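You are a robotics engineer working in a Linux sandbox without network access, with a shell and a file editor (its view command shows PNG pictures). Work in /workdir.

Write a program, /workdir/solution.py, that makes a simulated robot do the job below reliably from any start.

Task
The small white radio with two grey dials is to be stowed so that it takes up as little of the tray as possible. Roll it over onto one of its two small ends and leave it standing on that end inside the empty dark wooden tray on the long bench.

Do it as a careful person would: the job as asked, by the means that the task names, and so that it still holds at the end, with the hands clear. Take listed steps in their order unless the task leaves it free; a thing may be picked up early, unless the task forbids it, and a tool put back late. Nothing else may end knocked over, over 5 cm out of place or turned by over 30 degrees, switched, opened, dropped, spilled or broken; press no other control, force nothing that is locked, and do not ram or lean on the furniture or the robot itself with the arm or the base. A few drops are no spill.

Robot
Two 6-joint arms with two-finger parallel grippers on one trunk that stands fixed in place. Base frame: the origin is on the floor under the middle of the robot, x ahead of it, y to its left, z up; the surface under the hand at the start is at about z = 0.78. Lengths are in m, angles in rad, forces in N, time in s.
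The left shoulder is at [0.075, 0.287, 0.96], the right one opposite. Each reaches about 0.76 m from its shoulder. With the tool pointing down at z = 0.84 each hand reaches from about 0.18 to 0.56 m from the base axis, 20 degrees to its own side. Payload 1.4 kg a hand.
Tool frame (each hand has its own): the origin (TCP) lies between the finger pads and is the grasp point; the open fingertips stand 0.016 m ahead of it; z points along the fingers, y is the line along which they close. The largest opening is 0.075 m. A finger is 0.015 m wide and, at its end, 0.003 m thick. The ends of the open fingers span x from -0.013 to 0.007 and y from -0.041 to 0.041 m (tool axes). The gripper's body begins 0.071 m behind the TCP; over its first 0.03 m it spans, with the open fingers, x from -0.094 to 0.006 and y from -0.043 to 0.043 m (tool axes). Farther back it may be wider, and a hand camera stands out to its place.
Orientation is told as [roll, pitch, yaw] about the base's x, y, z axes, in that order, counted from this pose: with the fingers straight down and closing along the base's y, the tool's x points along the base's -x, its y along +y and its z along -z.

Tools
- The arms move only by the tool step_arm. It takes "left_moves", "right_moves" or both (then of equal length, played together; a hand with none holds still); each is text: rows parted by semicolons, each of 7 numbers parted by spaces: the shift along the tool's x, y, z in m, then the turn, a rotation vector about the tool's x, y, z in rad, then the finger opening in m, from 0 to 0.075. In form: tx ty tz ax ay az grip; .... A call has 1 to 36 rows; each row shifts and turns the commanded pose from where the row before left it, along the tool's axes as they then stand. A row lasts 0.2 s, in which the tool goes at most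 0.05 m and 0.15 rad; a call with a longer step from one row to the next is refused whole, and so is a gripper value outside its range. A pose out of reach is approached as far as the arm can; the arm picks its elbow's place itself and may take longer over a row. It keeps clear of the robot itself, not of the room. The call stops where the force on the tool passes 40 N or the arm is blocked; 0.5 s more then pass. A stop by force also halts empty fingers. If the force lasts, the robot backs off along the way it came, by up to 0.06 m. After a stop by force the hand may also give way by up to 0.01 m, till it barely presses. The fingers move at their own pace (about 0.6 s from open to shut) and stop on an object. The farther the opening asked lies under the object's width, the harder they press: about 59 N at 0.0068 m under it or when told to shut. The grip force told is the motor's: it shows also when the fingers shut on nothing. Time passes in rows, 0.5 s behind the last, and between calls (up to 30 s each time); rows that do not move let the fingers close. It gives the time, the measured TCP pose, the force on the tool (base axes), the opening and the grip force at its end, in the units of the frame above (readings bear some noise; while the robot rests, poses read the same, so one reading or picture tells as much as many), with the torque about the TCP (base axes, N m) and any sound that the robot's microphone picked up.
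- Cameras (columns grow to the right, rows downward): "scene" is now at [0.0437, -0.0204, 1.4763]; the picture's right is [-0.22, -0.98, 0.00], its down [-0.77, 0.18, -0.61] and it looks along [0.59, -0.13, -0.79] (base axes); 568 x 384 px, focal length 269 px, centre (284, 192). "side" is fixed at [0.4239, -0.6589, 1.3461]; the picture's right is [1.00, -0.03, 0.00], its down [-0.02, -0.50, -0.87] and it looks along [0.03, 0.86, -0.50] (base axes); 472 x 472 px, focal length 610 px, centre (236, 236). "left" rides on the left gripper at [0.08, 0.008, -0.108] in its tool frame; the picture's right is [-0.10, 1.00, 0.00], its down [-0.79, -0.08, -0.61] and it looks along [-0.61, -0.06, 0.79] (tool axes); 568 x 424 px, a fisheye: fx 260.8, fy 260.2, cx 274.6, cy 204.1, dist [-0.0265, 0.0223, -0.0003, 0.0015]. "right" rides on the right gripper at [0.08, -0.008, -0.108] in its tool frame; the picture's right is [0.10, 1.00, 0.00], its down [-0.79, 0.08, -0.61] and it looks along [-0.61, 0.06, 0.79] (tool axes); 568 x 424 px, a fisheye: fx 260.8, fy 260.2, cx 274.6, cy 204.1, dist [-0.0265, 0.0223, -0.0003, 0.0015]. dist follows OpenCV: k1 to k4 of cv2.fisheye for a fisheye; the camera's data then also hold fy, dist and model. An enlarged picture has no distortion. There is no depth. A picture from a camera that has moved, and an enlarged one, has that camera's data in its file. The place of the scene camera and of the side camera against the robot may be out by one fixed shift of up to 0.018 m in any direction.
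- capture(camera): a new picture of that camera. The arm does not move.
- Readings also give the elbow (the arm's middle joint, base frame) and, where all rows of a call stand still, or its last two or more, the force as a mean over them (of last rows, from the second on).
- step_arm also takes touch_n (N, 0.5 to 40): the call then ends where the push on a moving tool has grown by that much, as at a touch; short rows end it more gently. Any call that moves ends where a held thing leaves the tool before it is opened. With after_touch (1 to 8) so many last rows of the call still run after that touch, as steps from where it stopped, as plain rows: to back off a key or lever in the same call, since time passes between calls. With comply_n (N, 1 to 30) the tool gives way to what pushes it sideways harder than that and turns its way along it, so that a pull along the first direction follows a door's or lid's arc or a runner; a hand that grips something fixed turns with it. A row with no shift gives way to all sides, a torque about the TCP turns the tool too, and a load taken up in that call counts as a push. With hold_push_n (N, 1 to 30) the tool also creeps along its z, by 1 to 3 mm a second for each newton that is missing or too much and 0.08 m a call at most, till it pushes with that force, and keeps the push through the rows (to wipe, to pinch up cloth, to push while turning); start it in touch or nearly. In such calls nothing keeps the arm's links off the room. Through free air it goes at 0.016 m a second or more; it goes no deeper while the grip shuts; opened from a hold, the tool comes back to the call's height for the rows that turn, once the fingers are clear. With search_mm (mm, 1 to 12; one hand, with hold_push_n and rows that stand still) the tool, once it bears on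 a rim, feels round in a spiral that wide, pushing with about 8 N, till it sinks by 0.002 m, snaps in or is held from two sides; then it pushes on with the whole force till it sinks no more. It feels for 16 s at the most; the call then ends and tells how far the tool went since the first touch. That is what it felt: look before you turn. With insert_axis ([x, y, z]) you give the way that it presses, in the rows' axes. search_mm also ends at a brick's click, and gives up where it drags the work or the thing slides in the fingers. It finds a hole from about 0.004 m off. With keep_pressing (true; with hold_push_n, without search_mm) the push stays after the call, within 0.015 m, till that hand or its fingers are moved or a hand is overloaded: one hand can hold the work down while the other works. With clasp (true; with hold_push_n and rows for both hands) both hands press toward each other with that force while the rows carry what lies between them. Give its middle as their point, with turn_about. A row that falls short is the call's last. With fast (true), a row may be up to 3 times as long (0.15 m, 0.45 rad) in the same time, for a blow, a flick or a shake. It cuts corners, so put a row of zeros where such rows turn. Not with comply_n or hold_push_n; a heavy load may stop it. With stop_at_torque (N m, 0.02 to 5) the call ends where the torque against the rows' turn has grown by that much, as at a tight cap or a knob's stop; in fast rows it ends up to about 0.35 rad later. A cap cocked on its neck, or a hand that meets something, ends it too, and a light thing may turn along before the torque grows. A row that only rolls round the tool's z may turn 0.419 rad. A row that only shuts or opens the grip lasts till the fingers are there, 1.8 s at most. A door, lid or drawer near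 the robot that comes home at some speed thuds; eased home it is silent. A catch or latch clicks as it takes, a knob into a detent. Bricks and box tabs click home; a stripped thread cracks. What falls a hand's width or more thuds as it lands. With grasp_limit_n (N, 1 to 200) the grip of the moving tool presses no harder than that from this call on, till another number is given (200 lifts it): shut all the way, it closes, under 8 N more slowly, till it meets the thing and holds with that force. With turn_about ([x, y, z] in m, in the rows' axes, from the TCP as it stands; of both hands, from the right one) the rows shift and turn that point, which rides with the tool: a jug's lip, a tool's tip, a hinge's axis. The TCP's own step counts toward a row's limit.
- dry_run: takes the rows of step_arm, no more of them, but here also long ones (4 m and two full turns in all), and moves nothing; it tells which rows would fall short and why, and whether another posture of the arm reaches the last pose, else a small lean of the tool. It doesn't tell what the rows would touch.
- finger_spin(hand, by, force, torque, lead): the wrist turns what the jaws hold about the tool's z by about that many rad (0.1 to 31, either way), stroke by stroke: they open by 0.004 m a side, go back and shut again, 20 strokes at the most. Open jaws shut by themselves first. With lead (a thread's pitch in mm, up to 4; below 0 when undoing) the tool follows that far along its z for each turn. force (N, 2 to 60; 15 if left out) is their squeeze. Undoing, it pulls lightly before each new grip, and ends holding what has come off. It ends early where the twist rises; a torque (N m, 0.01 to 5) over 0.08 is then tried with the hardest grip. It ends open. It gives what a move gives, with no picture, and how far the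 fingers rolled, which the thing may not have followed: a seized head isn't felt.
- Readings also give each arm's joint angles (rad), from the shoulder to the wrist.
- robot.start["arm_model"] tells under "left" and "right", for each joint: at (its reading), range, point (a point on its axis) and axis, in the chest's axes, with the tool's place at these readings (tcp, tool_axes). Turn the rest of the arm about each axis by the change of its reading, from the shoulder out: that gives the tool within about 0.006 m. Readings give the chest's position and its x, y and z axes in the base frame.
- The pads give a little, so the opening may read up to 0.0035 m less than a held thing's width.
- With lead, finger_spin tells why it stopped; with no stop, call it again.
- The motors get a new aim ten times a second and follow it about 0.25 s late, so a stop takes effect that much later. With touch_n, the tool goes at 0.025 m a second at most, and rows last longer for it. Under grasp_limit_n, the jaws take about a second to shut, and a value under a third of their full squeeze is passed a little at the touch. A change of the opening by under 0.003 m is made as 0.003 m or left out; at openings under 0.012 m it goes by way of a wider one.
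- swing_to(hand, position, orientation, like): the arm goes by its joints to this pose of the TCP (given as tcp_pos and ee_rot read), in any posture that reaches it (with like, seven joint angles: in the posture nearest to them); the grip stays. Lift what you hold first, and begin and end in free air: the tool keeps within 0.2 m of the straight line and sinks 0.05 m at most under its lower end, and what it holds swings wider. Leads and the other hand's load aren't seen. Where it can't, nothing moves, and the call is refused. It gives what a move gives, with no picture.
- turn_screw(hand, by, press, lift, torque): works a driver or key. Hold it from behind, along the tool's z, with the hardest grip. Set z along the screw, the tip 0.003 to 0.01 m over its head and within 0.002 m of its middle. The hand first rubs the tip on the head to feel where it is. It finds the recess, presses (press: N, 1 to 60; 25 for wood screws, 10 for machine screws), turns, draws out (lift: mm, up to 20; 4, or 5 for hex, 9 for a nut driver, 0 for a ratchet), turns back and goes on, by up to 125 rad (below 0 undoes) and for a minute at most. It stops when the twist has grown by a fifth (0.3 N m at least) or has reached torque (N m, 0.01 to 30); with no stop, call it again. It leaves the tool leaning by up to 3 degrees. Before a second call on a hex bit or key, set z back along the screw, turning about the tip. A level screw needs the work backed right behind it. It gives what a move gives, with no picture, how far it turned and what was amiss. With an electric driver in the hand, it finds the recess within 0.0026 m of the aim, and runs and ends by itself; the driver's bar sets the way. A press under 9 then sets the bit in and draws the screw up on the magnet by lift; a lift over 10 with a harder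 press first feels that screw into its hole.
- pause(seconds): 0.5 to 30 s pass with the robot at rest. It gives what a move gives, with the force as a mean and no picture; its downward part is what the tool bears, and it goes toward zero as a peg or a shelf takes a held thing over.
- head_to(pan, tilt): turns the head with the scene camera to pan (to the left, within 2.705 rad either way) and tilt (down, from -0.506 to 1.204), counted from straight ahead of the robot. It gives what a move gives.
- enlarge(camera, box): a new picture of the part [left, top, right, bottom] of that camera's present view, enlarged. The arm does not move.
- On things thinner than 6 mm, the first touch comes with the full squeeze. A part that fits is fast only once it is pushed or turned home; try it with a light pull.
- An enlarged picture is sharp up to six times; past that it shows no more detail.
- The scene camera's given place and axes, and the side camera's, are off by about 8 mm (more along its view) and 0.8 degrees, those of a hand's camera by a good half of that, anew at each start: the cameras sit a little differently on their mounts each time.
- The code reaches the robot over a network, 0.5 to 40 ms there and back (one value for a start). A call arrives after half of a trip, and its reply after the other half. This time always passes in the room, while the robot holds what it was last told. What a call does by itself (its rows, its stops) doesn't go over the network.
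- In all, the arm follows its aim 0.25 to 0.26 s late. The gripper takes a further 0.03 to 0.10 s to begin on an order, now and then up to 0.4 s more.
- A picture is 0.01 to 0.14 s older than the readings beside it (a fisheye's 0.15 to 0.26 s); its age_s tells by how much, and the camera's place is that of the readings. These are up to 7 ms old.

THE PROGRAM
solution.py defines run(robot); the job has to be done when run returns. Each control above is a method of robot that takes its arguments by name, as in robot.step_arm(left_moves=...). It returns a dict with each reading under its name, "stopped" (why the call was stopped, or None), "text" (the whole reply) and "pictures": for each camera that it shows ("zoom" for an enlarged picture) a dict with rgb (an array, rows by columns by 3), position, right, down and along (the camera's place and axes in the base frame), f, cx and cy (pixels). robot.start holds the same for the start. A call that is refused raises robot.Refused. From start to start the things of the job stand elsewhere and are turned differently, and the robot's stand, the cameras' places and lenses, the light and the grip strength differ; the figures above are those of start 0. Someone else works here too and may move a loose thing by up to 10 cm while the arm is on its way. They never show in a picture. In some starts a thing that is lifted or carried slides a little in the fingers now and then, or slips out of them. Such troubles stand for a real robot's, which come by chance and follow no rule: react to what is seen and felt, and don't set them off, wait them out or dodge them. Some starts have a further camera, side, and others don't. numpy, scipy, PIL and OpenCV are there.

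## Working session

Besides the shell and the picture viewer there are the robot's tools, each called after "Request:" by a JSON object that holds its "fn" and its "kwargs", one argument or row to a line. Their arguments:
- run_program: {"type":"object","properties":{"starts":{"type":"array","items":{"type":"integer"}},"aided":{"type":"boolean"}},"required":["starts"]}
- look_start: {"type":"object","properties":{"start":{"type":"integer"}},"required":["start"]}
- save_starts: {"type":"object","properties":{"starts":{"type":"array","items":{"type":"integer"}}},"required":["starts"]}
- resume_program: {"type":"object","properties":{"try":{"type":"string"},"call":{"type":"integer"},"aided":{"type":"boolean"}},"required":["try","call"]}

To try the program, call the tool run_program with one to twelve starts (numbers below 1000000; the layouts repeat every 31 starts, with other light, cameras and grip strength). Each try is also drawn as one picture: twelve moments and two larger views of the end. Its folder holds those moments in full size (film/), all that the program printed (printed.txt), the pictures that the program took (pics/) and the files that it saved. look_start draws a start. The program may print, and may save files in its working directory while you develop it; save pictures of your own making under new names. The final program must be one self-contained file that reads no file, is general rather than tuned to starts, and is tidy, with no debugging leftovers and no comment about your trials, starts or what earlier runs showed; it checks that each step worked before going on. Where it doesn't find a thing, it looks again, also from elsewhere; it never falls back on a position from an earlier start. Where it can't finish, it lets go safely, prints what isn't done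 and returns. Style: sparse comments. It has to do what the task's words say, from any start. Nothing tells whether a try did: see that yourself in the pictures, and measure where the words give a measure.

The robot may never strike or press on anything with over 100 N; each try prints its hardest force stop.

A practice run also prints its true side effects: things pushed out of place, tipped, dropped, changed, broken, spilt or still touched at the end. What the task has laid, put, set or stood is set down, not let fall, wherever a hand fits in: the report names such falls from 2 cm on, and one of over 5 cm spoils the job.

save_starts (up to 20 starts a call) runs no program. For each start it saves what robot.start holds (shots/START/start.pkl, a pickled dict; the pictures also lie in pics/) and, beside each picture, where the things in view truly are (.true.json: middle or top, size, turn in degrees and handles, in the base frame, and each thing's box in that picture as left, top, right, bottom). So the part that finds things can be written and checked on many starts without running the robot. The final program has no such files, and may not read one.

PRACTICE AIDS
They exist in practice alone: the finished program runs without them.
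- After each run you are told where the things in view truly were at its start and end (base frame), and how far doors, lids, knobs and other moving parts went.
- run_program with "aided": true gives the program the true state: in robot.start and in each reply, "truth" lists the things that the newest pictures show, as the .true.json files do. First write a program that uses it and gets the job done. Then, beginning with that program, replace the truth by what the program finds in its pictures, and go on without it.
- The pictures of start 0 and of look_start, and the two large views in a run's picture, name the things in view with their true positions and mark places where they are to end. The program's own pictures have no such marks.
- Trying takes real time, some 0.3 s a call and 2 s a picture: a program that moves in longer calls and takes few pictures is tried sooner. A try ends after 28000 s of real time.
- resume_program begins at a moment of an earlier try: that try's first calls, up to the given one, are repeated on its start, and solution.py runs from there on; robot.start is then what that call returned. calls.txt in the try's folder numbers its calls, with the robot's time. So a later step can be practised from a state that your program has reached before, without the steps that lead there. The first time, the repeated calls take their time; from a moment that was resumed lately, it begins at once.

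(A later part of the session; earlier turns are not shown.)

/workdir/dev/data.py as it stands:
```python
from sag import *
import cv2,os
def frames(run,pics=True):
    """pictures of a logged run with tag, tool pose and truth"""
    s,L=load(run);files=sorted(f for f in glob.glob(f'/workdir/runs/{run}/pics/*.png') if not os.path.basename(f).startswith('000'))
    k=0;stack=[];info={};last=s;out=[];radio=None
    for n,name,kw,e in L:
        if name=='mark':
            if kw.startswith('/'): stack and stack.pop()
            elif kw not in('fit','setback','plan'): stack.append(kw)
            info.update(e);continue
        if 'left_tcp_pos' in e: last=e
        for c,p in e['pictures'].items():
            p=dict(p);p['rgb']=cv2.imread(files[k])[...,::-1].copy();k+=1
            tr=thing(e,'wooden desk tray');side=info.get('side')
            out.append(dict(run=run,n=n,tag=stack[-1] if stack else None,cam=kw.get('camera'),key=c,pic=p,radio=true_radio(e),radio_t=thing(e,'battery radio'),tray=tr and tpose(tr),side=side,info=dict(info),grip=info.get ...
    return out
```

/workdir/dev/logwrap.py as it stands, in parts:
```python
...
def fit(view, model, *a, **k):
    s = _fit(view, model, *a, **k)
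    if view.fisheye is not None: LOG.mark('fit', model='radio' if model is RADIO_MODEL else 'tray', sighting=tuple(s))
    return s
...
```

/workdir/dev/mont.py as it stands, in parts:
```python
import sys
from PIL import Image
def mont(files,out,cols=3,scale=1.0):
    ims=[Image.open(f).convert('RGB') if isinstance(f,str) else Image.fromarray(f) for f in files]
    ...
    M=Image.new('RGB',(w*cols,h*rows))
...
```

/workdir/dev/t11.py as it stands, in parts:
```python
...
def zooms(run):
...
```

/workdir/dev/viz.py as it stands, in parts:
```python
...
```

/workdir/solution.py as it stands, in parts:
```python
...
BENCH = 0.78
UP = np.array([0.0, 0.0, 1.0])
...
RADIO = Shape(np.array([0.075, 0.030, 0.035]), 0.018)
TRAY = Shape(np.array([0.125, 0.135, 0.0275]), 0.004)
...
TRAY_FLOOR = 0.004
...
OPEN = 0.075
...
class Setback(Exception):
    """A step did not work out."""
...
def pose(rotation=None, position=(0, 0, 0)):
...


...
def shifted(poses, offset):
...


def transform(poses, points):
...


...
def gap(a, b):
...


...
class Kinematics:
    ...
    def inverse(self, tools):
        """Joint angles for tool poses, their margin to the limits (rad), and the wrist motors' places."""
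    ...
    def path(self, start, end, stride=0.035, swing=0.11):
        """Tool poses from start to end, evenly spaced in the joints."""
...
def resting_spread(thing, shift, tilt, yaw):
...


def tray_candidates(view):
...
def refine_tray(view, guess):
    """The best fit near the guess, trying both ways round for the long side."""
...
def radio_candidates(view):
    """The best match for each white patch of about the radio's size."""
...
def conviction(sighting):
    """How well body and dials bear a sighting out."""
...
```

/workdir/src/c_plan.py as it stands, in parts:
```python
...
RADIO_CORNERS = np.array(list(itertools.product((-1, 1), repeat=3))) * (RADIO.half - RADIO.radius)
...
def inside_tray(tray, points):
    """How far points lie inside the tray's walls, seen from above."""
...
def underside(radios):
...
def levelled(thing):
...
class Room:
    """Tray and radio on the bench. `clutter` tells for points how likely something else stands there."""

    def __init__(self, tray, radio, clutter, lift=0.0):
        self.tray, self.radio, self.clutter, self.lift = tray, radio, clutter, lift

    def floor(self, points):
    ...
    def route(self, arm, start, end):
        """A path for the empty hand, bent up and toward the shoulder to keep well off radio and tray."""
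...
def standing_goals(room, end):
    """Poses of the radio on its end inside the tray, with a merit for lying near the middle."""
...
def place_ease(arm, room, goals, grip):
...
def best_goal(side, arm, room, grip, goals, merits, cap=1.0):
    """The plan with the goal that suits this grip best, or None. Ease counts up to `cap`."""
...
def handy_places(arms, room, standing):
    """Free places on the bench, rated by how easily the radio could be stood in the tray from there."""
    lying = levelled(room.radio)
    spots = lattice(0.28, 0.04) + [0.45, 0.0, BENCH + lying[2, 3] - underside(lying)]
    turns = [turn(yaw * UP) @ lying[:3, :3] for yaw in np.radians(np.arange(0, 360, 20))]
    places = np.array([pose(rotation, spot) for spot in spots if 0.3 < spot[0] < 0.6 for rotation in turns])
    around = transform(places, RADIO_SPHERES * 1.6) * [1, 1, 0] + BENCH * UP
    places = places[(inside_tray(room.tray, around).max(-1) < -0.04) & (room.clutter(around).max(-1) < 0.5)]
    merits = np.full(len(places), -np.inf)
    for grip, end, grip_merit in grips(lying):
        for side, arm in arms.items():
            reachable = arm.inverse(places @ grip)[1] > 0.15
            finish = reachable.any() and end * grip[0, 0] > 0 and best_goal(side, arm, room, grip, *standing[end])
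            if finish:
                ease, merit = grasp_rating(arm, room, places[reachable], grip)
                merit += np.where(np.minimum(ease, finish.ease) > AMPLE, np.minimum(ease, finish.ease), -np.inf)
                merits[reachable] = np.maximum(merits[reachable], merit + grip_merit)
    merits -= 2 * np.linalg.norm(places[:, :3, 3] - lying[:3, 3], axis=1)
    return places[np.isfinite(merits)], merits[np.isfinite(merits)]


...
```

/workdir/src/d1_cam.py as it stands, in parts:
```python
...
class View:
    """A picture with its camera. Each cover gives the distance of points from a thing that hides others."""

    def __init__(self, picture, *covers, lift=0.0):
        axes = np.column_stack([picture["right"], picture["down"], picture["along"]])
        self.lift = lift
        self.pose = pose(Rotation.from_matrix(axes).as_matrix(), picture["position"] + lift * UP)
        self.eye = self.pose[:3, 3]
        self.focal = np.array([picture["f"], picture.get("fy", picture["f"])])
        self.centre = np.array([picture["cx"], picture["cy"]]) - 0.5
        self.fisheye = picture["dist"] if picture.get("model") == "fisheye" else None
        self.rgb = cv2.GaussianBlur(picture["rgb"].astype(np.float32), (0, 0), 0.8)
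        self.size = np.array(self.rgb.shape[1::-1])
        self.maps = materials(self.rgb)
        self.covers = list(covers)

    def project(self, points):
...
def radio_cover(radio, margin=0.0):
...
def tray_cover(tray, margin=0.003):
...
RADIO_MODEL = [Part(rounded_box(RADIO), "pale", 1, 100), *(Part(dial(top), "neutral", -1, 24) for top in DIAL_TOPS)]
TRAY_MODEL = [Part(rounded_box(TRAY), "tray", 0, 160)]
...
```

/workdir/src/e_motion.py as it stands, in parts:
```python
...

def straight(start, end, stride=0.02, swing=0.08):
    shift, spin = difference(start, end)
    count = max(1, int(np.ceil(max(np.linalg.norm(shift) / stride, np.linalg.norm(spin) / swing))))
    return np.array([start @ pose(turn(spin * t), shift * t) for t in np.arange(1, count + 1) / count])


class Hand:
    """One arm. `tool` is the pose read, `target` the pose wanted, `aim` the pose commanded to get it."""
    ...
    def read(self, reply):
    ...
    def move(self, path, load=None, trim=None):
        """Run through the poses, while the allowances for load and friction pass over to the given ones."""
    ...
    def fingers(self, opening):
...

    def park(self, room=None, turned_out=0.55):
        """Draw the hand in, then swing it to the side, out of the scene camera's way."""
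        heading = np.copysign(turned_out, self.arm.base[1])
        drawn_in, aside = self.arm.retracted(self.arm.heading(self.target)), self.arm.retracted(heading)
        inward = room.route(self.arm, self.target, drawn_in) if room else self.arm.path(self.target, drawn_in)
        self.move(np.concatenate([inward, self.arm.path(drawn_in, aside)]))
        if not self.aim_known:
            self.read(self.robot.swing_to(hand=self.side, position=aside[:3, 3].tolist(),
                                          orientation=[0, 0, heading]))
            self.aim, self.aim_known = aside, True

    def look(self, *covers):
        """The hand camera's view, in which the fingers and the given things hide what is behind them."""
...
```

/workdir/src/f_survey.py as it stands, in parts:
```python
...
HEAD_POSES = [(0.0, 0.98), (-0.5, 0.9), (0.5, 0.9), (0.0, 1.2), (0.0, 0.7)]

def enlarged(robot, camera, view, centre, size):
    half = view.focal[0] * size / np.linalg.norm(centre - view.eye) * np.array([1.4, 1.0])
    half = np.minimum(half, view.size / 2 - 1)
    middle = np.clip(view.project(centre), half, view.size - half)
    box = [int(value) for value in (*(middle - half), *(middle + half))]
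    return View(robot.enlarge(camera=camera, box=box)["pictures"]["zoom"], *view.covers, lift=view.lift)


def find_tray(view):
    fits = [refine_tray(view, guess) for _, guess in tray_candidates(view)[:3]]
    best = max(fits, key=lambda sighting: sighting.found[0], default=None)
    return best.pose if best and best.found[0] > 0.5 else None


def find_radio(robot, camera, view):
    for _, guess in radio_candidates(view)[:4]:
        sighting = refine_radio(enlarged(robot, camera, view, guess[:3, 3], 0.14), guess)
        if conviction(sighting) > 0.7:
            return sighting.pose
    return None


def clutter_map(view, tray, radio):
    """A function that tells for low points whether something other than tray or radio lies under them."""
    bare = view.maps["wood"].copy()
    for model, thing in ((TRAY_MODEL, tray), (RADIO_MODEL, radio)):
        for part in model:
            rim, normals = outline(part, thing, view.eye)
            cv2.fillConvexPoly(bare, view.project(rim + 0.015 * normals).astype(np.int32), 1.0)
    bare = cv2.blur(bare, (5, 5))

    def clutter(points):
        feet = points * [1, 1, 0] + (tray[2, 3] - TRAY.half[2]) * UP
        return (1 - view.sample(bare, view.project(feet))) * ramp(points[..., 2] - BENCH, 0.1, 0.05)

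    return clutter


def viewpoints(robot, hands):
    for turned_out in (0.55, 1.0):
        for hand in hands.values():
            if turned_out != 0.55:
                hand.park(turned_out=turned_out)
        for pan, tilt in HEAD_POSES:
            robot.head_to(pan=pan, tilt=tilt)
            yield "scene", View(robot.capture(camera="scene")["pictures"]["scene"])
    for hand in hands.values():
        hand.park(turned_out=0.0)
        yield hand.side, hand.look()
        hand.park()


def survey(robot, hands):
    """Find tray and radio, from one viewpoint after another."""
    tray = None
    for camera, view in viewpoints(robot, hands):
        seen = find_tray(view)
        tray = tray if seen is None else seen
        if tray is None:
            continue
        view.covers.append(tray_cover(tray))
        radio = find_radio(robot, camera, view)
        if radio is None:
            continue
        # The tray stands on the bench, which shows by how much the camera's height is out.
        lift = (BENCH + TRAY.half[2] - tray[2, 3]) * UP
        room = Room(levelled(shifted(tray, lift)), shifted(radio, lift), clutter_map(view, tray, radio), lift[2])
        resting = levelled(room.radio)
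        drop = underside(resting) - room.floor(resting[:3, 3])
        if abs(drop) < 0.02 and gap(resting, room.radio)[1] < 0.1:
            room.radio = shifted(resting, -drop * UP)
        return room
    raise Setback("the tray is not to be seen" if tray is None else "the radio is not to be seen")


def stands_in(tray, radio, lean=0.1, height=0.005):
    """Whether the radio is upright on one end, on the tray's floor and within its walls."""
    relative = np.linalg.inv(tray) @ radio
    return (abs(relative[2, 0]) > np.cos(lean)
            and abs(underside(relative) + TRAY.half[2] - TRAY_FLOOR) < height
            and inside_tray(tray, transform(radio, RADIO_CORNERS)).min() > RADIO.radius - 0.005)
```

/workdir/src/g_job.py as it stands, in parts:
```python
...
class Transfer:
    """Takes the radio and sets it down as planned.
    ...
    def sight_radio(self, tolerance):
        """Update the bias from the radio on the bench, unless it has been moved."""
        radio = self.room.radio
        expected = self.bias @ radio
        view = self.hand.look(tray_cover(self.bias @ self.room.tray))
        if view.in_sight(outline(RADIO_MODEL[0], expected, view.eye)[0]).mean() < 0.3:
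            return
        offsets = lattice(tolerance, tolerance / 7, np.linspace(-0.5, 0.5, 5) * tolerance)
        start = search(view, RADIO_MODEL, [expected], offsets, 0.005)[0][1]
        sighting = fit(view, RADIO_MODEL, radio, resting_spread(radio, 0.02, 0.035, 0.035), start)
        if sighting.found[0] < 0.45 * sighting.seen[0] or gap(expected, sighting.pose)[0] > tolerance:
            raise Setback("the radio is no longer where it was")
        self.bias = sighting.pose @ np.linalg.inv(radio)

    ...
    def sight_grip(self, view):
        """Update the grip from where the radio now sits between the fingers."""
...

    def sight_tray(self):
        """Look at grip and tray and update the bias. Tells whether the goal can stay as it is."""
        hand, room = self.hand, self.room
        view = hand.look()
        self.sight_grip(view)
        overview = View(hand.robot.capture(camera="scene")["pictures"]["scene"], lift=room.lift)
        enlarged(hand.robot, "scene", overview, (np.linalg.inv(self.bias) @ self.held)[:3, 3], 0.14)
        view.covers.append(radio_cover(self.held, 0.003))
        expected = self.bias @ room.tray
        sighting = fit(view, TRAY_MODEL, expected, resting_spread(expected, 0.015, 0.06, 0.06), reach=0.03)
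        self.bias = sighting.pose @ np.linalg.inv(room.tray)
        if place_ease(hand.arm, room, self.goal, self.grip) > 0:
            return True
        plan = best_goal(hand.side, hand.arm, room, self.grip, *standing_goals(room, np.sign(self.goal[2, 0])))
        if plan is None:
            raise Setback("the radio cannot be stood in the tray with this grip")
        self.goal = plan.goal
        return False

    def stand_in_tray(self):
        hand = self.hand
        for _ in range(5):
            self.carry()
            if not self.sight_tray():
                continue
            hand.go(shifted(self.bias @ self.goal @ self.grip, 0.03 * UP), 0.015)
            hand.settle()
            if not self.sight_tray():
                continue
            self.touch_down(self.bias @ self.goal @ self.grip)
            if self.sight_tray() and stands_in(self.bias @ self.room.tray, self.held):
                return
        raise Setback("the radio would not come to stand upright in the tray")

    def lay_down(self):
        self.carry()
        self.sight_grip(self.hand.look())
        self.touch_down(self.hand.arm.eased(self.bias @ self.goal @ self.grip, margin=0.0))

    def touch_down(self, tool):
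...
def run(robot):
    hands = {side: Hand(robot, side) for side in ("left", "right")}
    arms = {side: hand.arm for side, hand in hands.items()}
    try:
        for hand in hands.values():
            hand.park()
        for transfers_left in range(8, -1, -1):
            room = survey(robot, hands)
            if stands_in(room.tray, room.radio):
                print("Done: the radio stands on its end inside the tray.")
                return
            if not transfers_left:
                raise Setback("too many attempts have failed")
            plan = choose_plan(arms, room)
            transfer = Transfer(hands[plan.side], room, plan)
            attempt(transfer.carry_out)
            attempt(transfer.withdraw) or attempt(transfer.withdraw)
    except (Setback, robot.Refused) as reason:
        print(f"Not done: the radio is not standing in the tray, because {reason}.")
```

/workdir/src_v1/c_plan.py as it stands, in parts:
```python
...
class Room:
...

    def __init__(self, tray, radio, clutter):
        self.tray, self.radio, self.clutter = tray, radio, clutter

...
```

```bash
cd /workdir && python - <<'EOF'
def sub(f,a,b):
    s=open(f).read(); assert s.count(a)==1,(f,a,s.count(a)); open(f,'w').write(s.replace(a,b))
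f='src/d1_cam.py'
sub(f,'''    def __init__(self, picture, *covers, lift=0.0):
        axes = np.column_stack([picture["right"], picture["down"], picture["along"]])
        self.lift = lift
        self.pose = pose(Rotation.from_matrix(axes).as_matrix(), picture["position"] + lift * UP)
''','''    def __init__(self, picture, *covers, correction=(0, 0, 0)):
        axes = np.column_stack([picture["right"], picture["down"], picture["along"]])
        self.correction = correction
        self.pose = pose(Rotation.from_matrix(axes).as_matrix(), np.add(picture["position"], correction))
''')
sub('src/c_plan.py','''    def __init__(self, tray, radio, clutter, lift=0.0):
        self.tray, self.radio, self.clutter, self.lift = tray, radio, clutter, lift''','''    def __init__(self, tray, radio, clutter):
        self.tray, self.radio, self.clutter = tray, radio, clutter''')
f='src/f_survey.py'
s=open(f).read()
a=s.index('def enlarged');b=s.index('def clutter_map')
s=s[:a]+'''def enlarged(robot, camera, view, centre, size):
    half = view.focal[0] * size / np.linalg.norm(centre - view.eye) * np.array([1.4, 1.0])
    half = np.minimum(half, view.size / 2 - 1)
    middle = np.clip(view.project(centre), half, view.size - half)
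    box = [int(value) for value in (*(middle - half), *(middle + half))]
    return View(robot.enlarge(camera=camera, box=box)["pictures"]["zoom"], *view.covers, correction=view.correction)


def find_tray(view, enough=0.6):
    fits = [refine_tray(view, guess) for _, guess in tray_candidates(view)[:3]]
    best = max(fits, key=lambda sighting: sighting.found[0], default=None)
    return best.pose if best and best.found[0] > enough else None


def find_radio(robot, camera, view):
    """The first sure sighting among the white patches, or else the best of the fair ones."""
    fits = []
    for _, guess in radio_candidates(view)[:3]:
        close_up = enlarged(robot, camera, view, guess[:3, 3], 0.14)
        for finder, handicap in ((flat_radio, 0.0), (leaning_radio, 0.1)):
            sighting = finder(close_up, guess[:3, 3])
            fits.append((conviction(sighting) - handicap, sighting.pose))
            if fits[-1][0] > 0.95:
                return sighting.pose
    score, radio = max(fits, key=lambda entry: entry[0], default=(0, None))
    return radio if score > 0.72 else None


def on_bench(tray):
    return levelled(pose(tray[:3, :3], [*tray[:2, 3], BENCH + TRAY.half[2]]))


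'''+s[b:]
a=s.index('def viewpoints');b=s.index('def stands_in')
s=s[:a]+'''def viewpoints(robot, hands):
    """Camera names and pictures: from the head, then with the arms farther aside, then from the hands."""
    for turned_out in (ASIDE, 1.0):
        for hand in hands.values():
            hand.park(turned_out=turned_out)
        for pan, tilt in HEAD_POSES:
            robot.head_to(pan=pan, tilt=tilt)
            yield "scene", robot.capture(camera="scene")["pictures"]["scene"]
    for hand in hands.values():
        hand.park(turned_out=0.0)
        yield hand.side, robot.capture(camera=hand.side)["pictures"][hand.side]
        hand.park()


def survey(robot, hands):
    """Find tray and radio, from one viewpoint after another."""
    tray, correction = None, np.zeros(3)
    for camera, picture in viewpoints(robot, hands):
        seen = find_tray(View(picture))
        if seen is not None:
            # The tray stands on the bench, which shows by how much the camera's height is out.
            tray = on_bench(seen)
            correction = (tray - seen)[:3, 3]
        if tray is None:
            continue
        view = View(picture, tray_cover(tray), correction=correction)
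        radio = find_radio(robot, camera, view)
        if radio is None:
            continue
        room = Room(tray, radio, clutter_map(view, tray, radio))
        resting = levelled(radio)
        drop = underside(resting) - room.floor(resting[:3, 3])
        if abs(drop) < 0.02 and gap(resting, radio)[1] < 0.08:
            room.radio = shifted(resting, -drop * UP)
        return room
    raise Setback("the tray is not to be seen" if tray is None else "the radio is not to be seen")


'''+s[b:]
s=s.replace('(tray[2, 3] - TRAY.half[2]) * UP\n        return (1','BENCH * UP\n        return (1')
open(f,'w').write(s)
f='src/e_motion.py'
sub(f,'turned_out=0.55):','turned_out=ASIDE):')
sub(f,'''        inward = room.route(self.arm, self.target, drawn_in) if room else self.arm.path(self.target, drawn_in)
        self.move(np.concatenate([inward, self.arm.path(drawn_in, aside)]))
''','''        if gap(self.target, aside)[0] > 0.02:
            inward = room.route(self.arm, self.target, drawn_in) if room else self.arm.path(self.target, drawn_in)
            self.move(np.concatenate([inward, self.arm.path(drawn_in, aside)]))
''')
sub(f,'''def straight(''','''ASIDE = 0.55


def straight(''')
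f='src/g_job.py'
s=open(f).read()
a=s.index('    def sight_tray');b=s.index('    def stand_in_tray')
s=s[:a]+'''    def sight_tray(self):
        """Look at grip and tray and update the bias; the head camera helps where the tray is not as expected."""
        hand, room = self.hand, self.room
        view = hand.look()
        self.sight_grip(view)
        view.covers.append(radio_cover(self.held, 0.003))

        def sight(tray):
            return fit(view, TRAY_MODEL, self.bias @ tray, resting_spread(tray, 0.015, 0.06, 0.06), reach=0.03)

        sighting = sight(room.tray)
        if sighting.found[0] < max(0.15, 0.8 * sighting.seen[0]):
            tray = find_tray(View(hand.robot.capture(camera="scene")["pictures"]["scene"]), enough=0.35)
            other = sighting if tray is None else sight(on_bench(tray))
            if 2 * other.found[0] - other.seen[0] > 2 * sighting.found[0] - sighting.seen[0] + 0.05:
                room.tray, sighting = on_bench(tray), other
            if sighting.found[0] < 0.6 * sighting.seen[0]:
                raise Setback("the tray is not to be seen under the hand")
        self.bias = sighting.pose @ np.linalg.inv(room.tray)

    def goal_holds(self):
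        """Look again and tell whether the goal still suits tray and grip; if not, choose a new one."""
        self.sight_tray()
        arm, room = self.hand.arm, self.room
        if (place_ease(arm, room, self.goal, self.grip) > 0 and self.reachable(self.goal)
                and stands_in(room.tray, self.goal, room=0.015)):
            return True
        goals, merits = standing_goals(room, np.sign(self.goal[2, 0]))
        reachable = self.reachable(goals)
        plan = best_goal(self.hand.side, arm, room, self.grip, goals[reachable], merits[reachable])
        if plan is None:
            raise Setback("the radio cannot be stood in the tray with this grip")
        self.goal = plan.goal
        return False

    def reachable(self, goals):
        return self.hand.arm.inverse(self.bias @ goals @ self.grip)[1] > 0

'''+s[b:]
s=s.replace('''            if not self.sight_tray():
                continue''','''            if not self.goal_holds():
                continue''').replace('''            if self.sight_tray() and stands_in(''','''            self.sight_tray()
            if stands_in(''')
s=s.replace('''        for hand in hands.values():
            hand.park()
        for transfers_left''','''        for transfers_left''')
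s=s.replace('''        sighting = fit(view, RADIO_MODEL, radio, resting_spread(radio, 0.02, 0.035, 0.035), start)
''','''        doubt = 0.035 if gap(levelled(radio), radio)[1] < 0.01 else 0.1
        sighting = fit(view, RADIO_MODEL, radio, [0.02] * 3 + [doubt] * 3, start)
''')
open(f,'w').write(s)
f='src/f_survey.py'
s=open(f).read()
a=s.index('def stands_in')
s=s[:a]+'''def stands_in(tray, radio, room=-0.005):
    """Whether the radio is upright on one end, on the tray's floor and that far within its walls."""
    relative = np.linalg.inv(tray) @ radio
    return (abs(relative[2, 0]) > np.cos(0.1)
            and abs(underside(relative) + TRAY.half[2] - TRAY_FLOOR) < 0.005
            and inside_tray(tray, transform(radio, RADIO_CORNERS)).min() > RADIO.radius + room)
'''
open(f,'w').write(s)
EOF
cat > dev/drops.py <<'EOF'


# ---- development: let the radio go at random moments of the carry
_rng = np.random.default_rng(); _left = [DROPS]
_carry, _send0 = Transfer.carry, Hand._send
_armed = [None]
def _carry_d(self):
    if _left[0] > 0 and abs(self.goal[2, 0]) > 0.9: _armed[0] = self
    try: _carry(self)
    finally: _armed[0] = None
def _send_d(self, aims):
    t = _armed[0]
    if t is None or len(aims) < 8: return _send0(self, aims)
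    radios = np.array(aims) @ np.linalg.inv(t.grip)
    depth = inside_tray(t.room.tray, radios[:, :3, 3])
    k = int(np.argmin(np.abs(depth - _rng.uniform(-0.07, 0.09))))
    _left[0] -= 1; _armed[0] = None
    _send0(self, aims[:k + 1]); self.load = 0.0; self.fingers(OPEN)
    raise Setback("test drop")
Transfer.carry, Hand._send = _carry_d, _send_d
EOF
cat > build.sh <<'EOF'
#!/bin/bash
cd /workdir
if [ "$1" = final ]; then cat src/*.py > solution.py
elif [ "$1" = drops ]; then cat src/*.py dev/logwrap.py dev/drops.py | sed "s/\[DROPS\]/[$2]/" > solution.py
else cat src/*.py dev/logwrap.py $2 > solution.py; fi
python -m pyflakes solution.py 2>/dev/null; python -c "import ast;ast.parse(open('solution.py').read())"; wc -l solution.py
EOF
./build.sh drops 3
```

```text
1195 solution.py
```

Request:
{"fn": "run_program", "kwargs": {
  "starts": [9,12,13,14],
  "aided": true
}}

```text
start 9: the program ran to its end; ended at 333 s after 209 calls; force stops 0; side effects: none; picture: runs/015_start9/film.png
truly, at the start (base frame, m): battery radio middle [0.575, -0.159, 0.815], turned -38.0 degrees; wooden desk tray middle [0.356, 0.184, 0.807], turned 72.0 degrees; postal scale tare key middle [0.502, -0.495, 0.81], slid to -0.0 (shut 0.0, open 0.002); battery radio volume dial middle [0.547, -0.141, 0.858], turned to -0.0 degrees (shut 0.0, open 240.0); postal scale middle [0.58, -0.44, 0.799], turned -90.0 degrees; visitor badge middle [0.51, -0.28, 0.78], turned -87.0 degrees
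truly, at the end (base frame, m): battery radio middle [0.382, 0.217, 0.859], turned 65.0 degrees; wooden desk tray middle [0.367, 0.171, 0.807], turned 71.0 degrees; battery radio tuning dial middle [0.407, 0.253, 0.892], turned to 0.5 degrees (shut 0.0, open 270.0); battery radio volume dial middle [0.407, 0.253, 0.826], turned to 0.0 degrees (shut 0.0, open 240.0); postal scale tare key middle [0.502, -0.495, 0.81], slid to -0.0 (shut 0.0, open 0.002); taxi receipt middle [0.52, 0.38, 0.781], its own corners [[0.48, 0.412, 0.78], [0.475, 0.356, 0.78], [0.56, 0.348, 0.78], [0.565, 0.405, 0.78]], 100% lying open; visitor badge middle [0.51, -0.28, 0.78], turned -87.0 degrees; postal scale middle [0.58, -0.44, 0.799], turned -90.0 degrees; top bench drawer near the plant middle [0.438, 0.33, 0.64], slid to 0.0 (shut 0.0, open 0.39)
truly, parts that move: postal scale tare key slides from 0 (shut) to 2 (open) mm: -0 at the start, -0 to -0 on the way, -0 at the end; battery radio volume dial turns from 0 (shut) to 240 (open) degrees: -0 at the start, -0 to -0 on the way, 0 at the end; top bench drawer near the plant slides from 0 (shut) to 390 (open) mm: 0 at the start, 0 to 0 on the way, 0 at the end; battery radio tuning dial turns from 0 (shut) to 270 (open) degrees: -0 at the start, -0 to 0.5 on the way, 0.5 at the end; label printer print key slides from 0 (shut) to 2 (open) mm: -0 at the start, -0 to -0 on the way, -0 at the end; label printer lid turns from 0 (shut) to 95 (open) degrees: -0 at the start, -0 to -0 on the way, -0 at the end; heavy stapler lever turns from 0 (shut) to 50 (open) degrees: -0 at the start, -0 to -0 on the way, -0 at the end; middle bench drawer near the plant slides from 0 (shut) to 390 (open) mm: 0 at the start, 0 to 0 on the way, 0 at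 the end
Setback: test drop.
Setback: test drop.
Setback: something is in the hand's way.
Setback: the left arm stopped: stopped in row 7 (left hand): the held thing left the tool; the commanded pose is now the measured one.
Setback: something is in the hand's way.
Setback: test drop.
Done: the radio stands on its end inside the tray.

start 12: the program ran to its end; ended at 109 s after 63 calls; force stops 0; side effects: none; picture: runs/015_start12/film.png
truly, at the start (base frame, m): battery radio middle [0.466, -0.134, 0.815], turned 145.0 degrees; wooden desk tray middle [0.332, 0.143, 0.807], turned 81.0 degrees; battery radio tuning dial middle [0.441, -0.112, 0.858], turned to 0.0 degrees (shut 0.0, open 270.0); battery radio volume dial middle [0.495, -0.15, 0.858], turned to 0.0 degrees (shut 0.0, open 240.0); visitor badge middle [0.46, -0.33, 0.78], turned -87.0 degrees; taxi receipt middle [0.47, 0.33, 0.781], its own corners [[0.43, 0.362, 0.78], [0.425, 0.306, 0.78], [0.51, 0.298, 0.78], [0.515, 0.355, 0.78]], 100% lying open
truly, at the end (base frame, m): battery radio middle [0.264, 0.191, 0.814], turned 85.0 degrees; wooden desk tray middle [0.332, 0.143, 0.807], turned 81.0 degrees; battery radio tuning dial middle [0.31, 0.22, 0.811], turned to 4.0 degrees (shut 0.0, open 270.0); postal scale tare key middle [0.452, -0.545, 0.81], slid to -0.0 (shut 0.0, open 0.002); visitor badge middle [0.46, -0.33, 0.78], turned -87.0 degrees; taxi receipt middle [0.47, 0.33, 0.781], its own corners [[0.43, 0.362, 0.78], [0.425, 0.306, 0.78], [0.51, 0.298, 0.78], [0.515, 0.355, 0.78]], 100% lying open; battery radio volume dial middle [0.304, 0.154, 0.811], turned to 1.0 degrees (shut 0.0, open 240.0); postal scale middle [0.53, -0.49, 0.799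], turned -90.0 degrees; plant leaf middle [0.15, 0.831, 0.917], turned to -0.1 degrees (shut -40.0, open 40.0)
truly, parts that move: battery radio tuning dial turns from 0 (shut) to 270 (open) degrees: 0 at the start, 0 to 4 on the way, 4 at the end; battery radio volume dial turns from 0 (shut) to 240 (open) degrees: 0 at the start, 0 to 1 on the way, 1 at the end; plant leaf turns from -40 (shut) to 40 (open) degrees: -0.1 at the start, -0.1 to -0.1 on the way, -0.1 at the end; postal scale tare key slides from 0 (shut) to 2 (open) mm: -0 at the start, -0 to -0 on the way, -0 at the end; two-hole punch lever turns from 0 (shut) to 50 (open) degrees: -0 at the start, -0 to -0 on the way, -0 at the end; heavy stapler lever turns from 0 (shut) to 50 (open) degrees: -0 at the start, -0 to -0 on the way, -0 at the end
Setback: test drop.
Setback: test drop.
Not done: the radio is not standing in the tray, because neither hand can get a grip on the radio where it lies.

start 13: the program ran to its end; ended at 51 s after 32 calls; force stops 0; side effects: none; picture: runs/015_start13/film.png
truly, at the start (base frame, m): battery radio middle [0.478, -0.107, 0.815], turned 5.0 degrees; wooden desk tray middle [0.355, 0.194, 0.807], turned -153.0 degrees; postal scale tare key middle [0.502, -0.445, 0.81], slid to -0.0 (shut 0.0, open 0.002); battery radio volume dial middle [0.445, -0.113, 0.858], turned to 0.0 degrees (shut 0.0, open 240.0); battery radio tuning dial middle [0.511, -0.107, 0.858], turned to 0.0 degrees (shut 0.0, open 270.0); postal scale middle [0.58, -0.39, 0.799], turned -90.0 degrees; visitor badge middle [0.51, -0.23, 0.78], turned -87.0 degrees; taxi receipt middle [0.52, 0.43, 0.781], its own corners [[0.48, 0.462, 0.78], [0.475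, 0.405, 0.78], [0.56, 0.398, 0.78], [0.565, 0.455, 0.78]], 100% lying open
truly, at the end (base frame, m): battery radio middle [0.419, 0.183, 0.859], turned -132.0 degrees; wooden desk tray middle [0.355, 0.194, 0.807], turned -153.0 degrees; battery radio volume dial middle [0.424, 0.226, 0.892], turned to 0.0 degrees (shut 0.0, open 240.0); battery radio tuning dial middle [0.424, 0.226, 0.826], turned to 0.0 degrees (shut 0.0, open 270.0); postal scale tare key middle [0.502, -0.445, 0.81], slid to -0.0 (shut 0.0, open 0.002); taxi receipt middle [0.52, 0.43, 0.781], its own corners [[0.48, 0.462, 0.78], [0.475, 0.405, 0.78], [0.56, 0.398, 0.78], [0.565, 0.455, 0.78]], 100% lying open; postal scale middle [0.58, -0.39, 0.799], turned -90.0 degrees; visitor badge middle [0.51, -0.23, 0.78], turned -87.0 degrees; top bench drawer near the plant middle [0.438, 0.38, 0.64], slid to 0.0 (shut 0.0, open 0.39)
truly, parts that move: postal scale tare key slides from 0 (shut) to 2 (open) mm: -0 at the start, -0 to -0 on the way, -0 at the end; battery radio volume dial turns from 0 (shut) to 240 (open) degrees: 0 at the start, 0 to 0 on the way, 0 at the end; battery radio tuning dial turns from 0 (shut) to 270 (open) degrees: 0 at the start, 0 to 0 on the way, 0 at the end; top bench drawer near the plant slides from 0 (shut) to 390 (open) mm: 0 at the start, 0 to 0 on the way, 0 at the end; label printer print key slides from 0 (shut) to 2 (open) mm: -0 at the start, -0 to -0 on the way, -0 at the end
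Setback: test drop.
Done: the radio stands on its end inside the tray.

start 14: the program ran to its end; ended at 222 s after 122 calls; force stops 0; side effects: radio is still touched; picture: runs/015_start14/film.png
truly, at the start (base frame, m): battery radio middle [0.537, -0.196, 0.815], turned -150.0 degrees; wooden desk tray middle [0.379, 0.111, 0.807], turned 176.0 degrees; battery radio tuning dial middle [0.507, -0.21, 0.858], turned to -0.0 degrees (shut 0.0, open 270.0); battery radio volume dial middle [0.564, -0.177, 0.858], turned to -0.0 degrees (shut 0.0, open 240.0); visitor badge middle [0.51, -0.33, 0.78], turned -87.0 degrees; postal scale tare key middle [0.502, -0.545, 0.81], slid to -0.0 (shut 0.0, open 0.002); postal scale middle [0.58, -0.49, 0.799], turned -90.0 degrees; taxi receipt middle [0.52, 0.33, 0.781], its own corners [[0.48, 0.362, 0.78], [0.475, 0.305, 0.78], [0.56, 0.298, 0.78], [0.565, 0.355, 0.78]], 100% lying open
truly, at the end (base frame, m): battery radio middle [0.194, 0.2, 0.813], turned 90.0 degrees; wooden desk tray middle [0.375, 0.111, 0.807], turned 176.0 degrees; battery radio tuning dial middle [0.197, 0.233, 0.77], turned to 0.0 degrees (shut 0.0, open 270.0); postal scale tare key middle [0.502, -0.545, 0.81], slid to -0.0 (shut 0.0, open 0.002); visitor badge middle [0.51, -0.33, 0.78], turned -87.0 degrees; taxi receipt middle [0.52, 0.33, 0.781], its own corners [[0.48, 0.362, 0.78], [0.475, 0.305, 0.78], [0.56, 0.298, 0.78], [0.565, 0.355, 0.78]], 100% lying open; battery radio volume dial middle [0.197, 0.167, 0.77], turned to 1.3 degrees (shut 0.0, open 240.0); postal scale middle [0.58, -0.49, 0.799], turned -90.0 degrees; top bench drawer near the plant middle [0.438, 0.28, 0.64], slid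 to 0.0 (shut 0.0, open 0.39)
truly, parts that move: battery radio tuning dial turns from 0 (shut) to 270 (open) degrees: -0 at the start, -0 to 0.2 on the way, 0 at the end; battery radio volume dial turns from 0 (shut) to 240 (open) degrees: -0 at the start, -0 to 1.3 on the way, 1.3 at the end; postal scale tare key slides from 0 (shut) to 2 (open) mm: -0 at the start, -0 to -0 on the way, -0 at the end; plant leaf turns from -40 (shut) to 40 (open) degrees: -0.1 at the start, -0.1 to -0.1 on the way, -0.1 at the end; top bench drawer near the plant slides from 0 (shut) to 390 (open) mm: 0 at the start, 0 to 0 on the way, 0 at the end; label printer print key slides from 0 (shut) to 2 (open) mm: -0 at the start, -0 to -0 on the way, -0 at the end; label printer lid turns from 0 (shut) to 95 (open) degrees: -0 at the start, -0 to -0 on the way, -0 at the end; middle bench drawer near the plant slides from 0 (shut) to 390 (open) mm: 0 at the start, 0 to 0 on the way, 0 at the end
Setback: the right arm stopped: stopped in row 7 (right hand): the held thing left the tool; the commanded pose is now the measured one.
Setback: test drop.
Setback: something is in the hand's way.
Setback: test drop.
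Not done: the radio is not standing in the tray, because neither hand can get a grip on the radio where it lies.
```

```bash
cd /workdir/dev && python rep.py 015_start{9,12,14} | cut -c1-150; cat > t12.py <<'EOF'
from viz import *
from t11 import zooms
ims=[]
for run in sys.argv[1:]:
    for a,b in list(zooms(run))[1:]:
        im=b['pic']['rgb'].copy();cv2.putText(im,f"{run} {b['n']}",(4,24),0,.8,(255,255,0),2);ims.append(im)
mont(ims,'m.png',5,.55)
EOF
python t12.py 015_start{9,12,13,14}
```

```text
== 015_start9
   4 true radio [0.575, -0.159, 0.815] yaw -38.0 tilt 0 tray [0.356, 0.184]
   5 survey radio [0.578, -0.149, 0.815] up [-0. -0.  1.] tray [0.363, 0.199]
   5 plan left lean 50 off -0.02 ease 0.82 goal [0.363, 0.199, 0.859] cam up True
   25 SETBACK test drop
   25 SETBACK test drop
   31 true radio [0.359, 0.158, 0.819] yaw 36.0 tilt 0 tray [0.356, 0.184]
   32 survey radio [0.364, 0.171, 0.819] up [0. 0. 1.] tray [0.363, 0.199]
   32 plan left lean 30 off -0.01 ease 0.78 goal [0.347, 0.152, 0.859] cam up True
   52 SETBACK test drop
   52 SETBACK test drop
   58 true radio [0.39, 0.132, 0.838] yaw 118.0 tilt 90 tray [0.357, 0.182]
   59 survey radio [0.395, 0.144, 0.84] up [-0.32  0.95 -0.03] tray [0.364, 0.197]
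   59 plan left lean 49 off 0.01 ease 0.78 goal [0.348, 0.15, 0.859] cam up True
   69 SETBACK something is in the hand's way
   75 true radio [0.391, 0.127, 0.814] yaw 116.0 tilt 90 tray [0.367, 0.173]
   76 survey radio [0.395, 0.14, 0.814] up [-0.  1. -0.] tray [0.374, 0.188]
   76 plan left lean 45 off 0.0 ease 0.63 goal [0.391, 0.235, 0.859] cam up True
   90 STOP stopped in row 7 (left hand): the held thing left the tool; the comman width 0.0
   90 SETBACK the left arm stopped: stopped in row 7 (left hand): the held
   90 SETBACK the left arm stopped: stopped in row 7 (left hand): the held
   97 true radio [0.397, 0.123, 0.814] yaw 116.0 tilt 90 tray [0.367, 0.173]
   98 survey radio [0.402, 0.136, 0.814] up [ 0.  1. -0.] tray [0.374, 0.188]
   98 plan left lean 45 off 0.0 ease 0.63 goal [0.357, 0.141, 0.859] cam up True
   111 SETBACK something is in the hand's way
   117 true radio [0.395, 0.122, 0.814] yaw 119.0 tilt 90 tray [0.367, 0.173]
   118 survey radio [0.4, 0.135, 0.814] up [ 0.  1. -0.] tray [0.374, 0.188]
   118 plan left lean 45 off 0.0 ease 0.63 goal [0.357, 0.141, 0.859] cam up True
   137 SETBACK test drop
   137 SETBACK test drop
   143 true radio [0.344, 0.206, 0.83] yaw -154.0 tilt 143 tray [0.367, 0.171]
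   144 survey radio [0.349, 0.22, 0.837] up [ 0.01 -0.57 -0.82] tray [0.374, 0.186]
   144 plan left lean 39 off 0.0 ease 0.95 goal [0.33, -0.04, 0.832] cam up False
   173 true radio [0.337, -0.034, 0.831] yaw 126.0 tilt 180 tray [0.367, 0.171]
   174 survey radio [0.34, -0.021, 0.832] up [-0.  0. -1.] tray [0.374, 0.186]
   174 plan left lean 30 off 0.02 ease 1.0 goal [0.39, 0.233, 0.859] cam up True
   208 true radio [0.382, 0.217, 0.859] yaw 65.0 tilt 90 tray [0.367, 0.171]
   209 survey radio [0.386, 0.229, 0.859] up [-1. -0. -0.] tray [0.374, 0.186]
== 015_start12
   4 true radio [0.466, -0.134, 0.815] yaw 145.0 tilt 0 tray [0.332, 0.143]
   5 survey radio [0.484, -0.134, 0.815] up [-0.  0.  1.] tray [0.35, 0.143]
   5 plan left lean 50 off 0.01 ease 0.82 goal [0.346, 0.118, 0.859] cam up True
   25 SETBACK test drop
   25 SETBACK test drop
   31 true radio [0.493, -0.088, 0.81] yaw 169.0 tilt 90 tray [0.332, 0.144]
   32 survey radio [0.511, -0.088, 0.81] up [-0. -1.  0.] tray [0.35, 0.143]
   32 plan right lean 45 off 0.0 ease 0.63 goal [0.374, 0.139, 0.859] cam up True
   53 SETBACK test drop
   53 SETBACK test drop
   60 true radio [0.264, 0.191, 0.814] yaw 85.0 tilt 90 tray [0.332, 0.143]
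   63 survey radio [0.28, 0.19, 0.814] up [0. 1. 0.] tray [0.349, 0.142]
== 015_start14
   4 true radio [0.537, -0.196, 0.815] yaw -150.0 tilt 0 tray [0.379, 0.111]
   5 survey radio [0.553, -0.194, 0.815] up [-0.  0.  1.] tray [0.393, 0.113]
   5 plan right lean 50 off 0.02 ease 0.82 goal [0.393, 0.113, 0.859] cam up True
   19 STOP stopped in row 7 (right hand): the held thing left the tool; the comma width 0.0
   19 SETBACK the right arm stopped: stopped in row 7 (right hand): the he
   19 SETBACK the right arm stopped: stopped in row 7 (right hand): the he
   26 true radio [0.532, -0.192, 0.815] yaw -150.0 tilt 0 tray [0.379, 0.111]
   27 survey radio [0.549, -0.19, 0.815] up [-0. -0.  1.] tray [0.393, 0.112]
   27 plan right lean 50 off 0.02 ease 0.82 goal [0.393, 0.112, 0.859] cam up True
   47 SETBACK test drop
   47 SETBACK test drop
   54 true radio [0.34, 0.13, 0.814] yaw 174.0 tilt 90 tray [0.375, 0.111]
   55 survey radio [0.355, 0.131, 0.814] up [-0. -1. -0.] tray [0.389, 0.113]
   55 plan right lean 30 off 0.01 ease 0.53 goal [0.366, 0.139, 0.859] cam up True
   68 SETBACK something is in the hand's way
   74 true radio [0.356, 0.128, 0.814] yaw 172.0 tilt 90 tray [0.375, 0.111]
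   75 survey radio [0.37, 0.129, 0.814] up [-0. -1. -0.] tray [0.389, 0.113]
   75 plan left lean 35 off 0.0 ease 0.58 goal [0.416, 0.136, 0.859] cam up True
   93 SETBACK test drop
   93 SETBACK test drop
   99 true radio [0.194, 0.2, 0.813] yaw 90.0 tilt 173 tray [0.375, 0.111]
   104 true radio [0.194, 0.2, 0.813] yaw 90.0 tilt 172 tray [0.375, 0.111]
   109 true radio [0.194, 0.2, 0.813] yaw 90.0 tilt 172 tray [0.375, 0.111]
   114 true radio [0.194, 0.2, 0.813] yaw 90.0 tilt 172 tray [0.375, 0.111]
   119 true radio [0.194, 0.2, 0.813] yaw 90.0 tilt 172 tray [0.375, 0.111]
   122 survey radio [0.206, 0.198, 0.832] up [ 0. -0. -1.] tray [0.39, 0.11]
```

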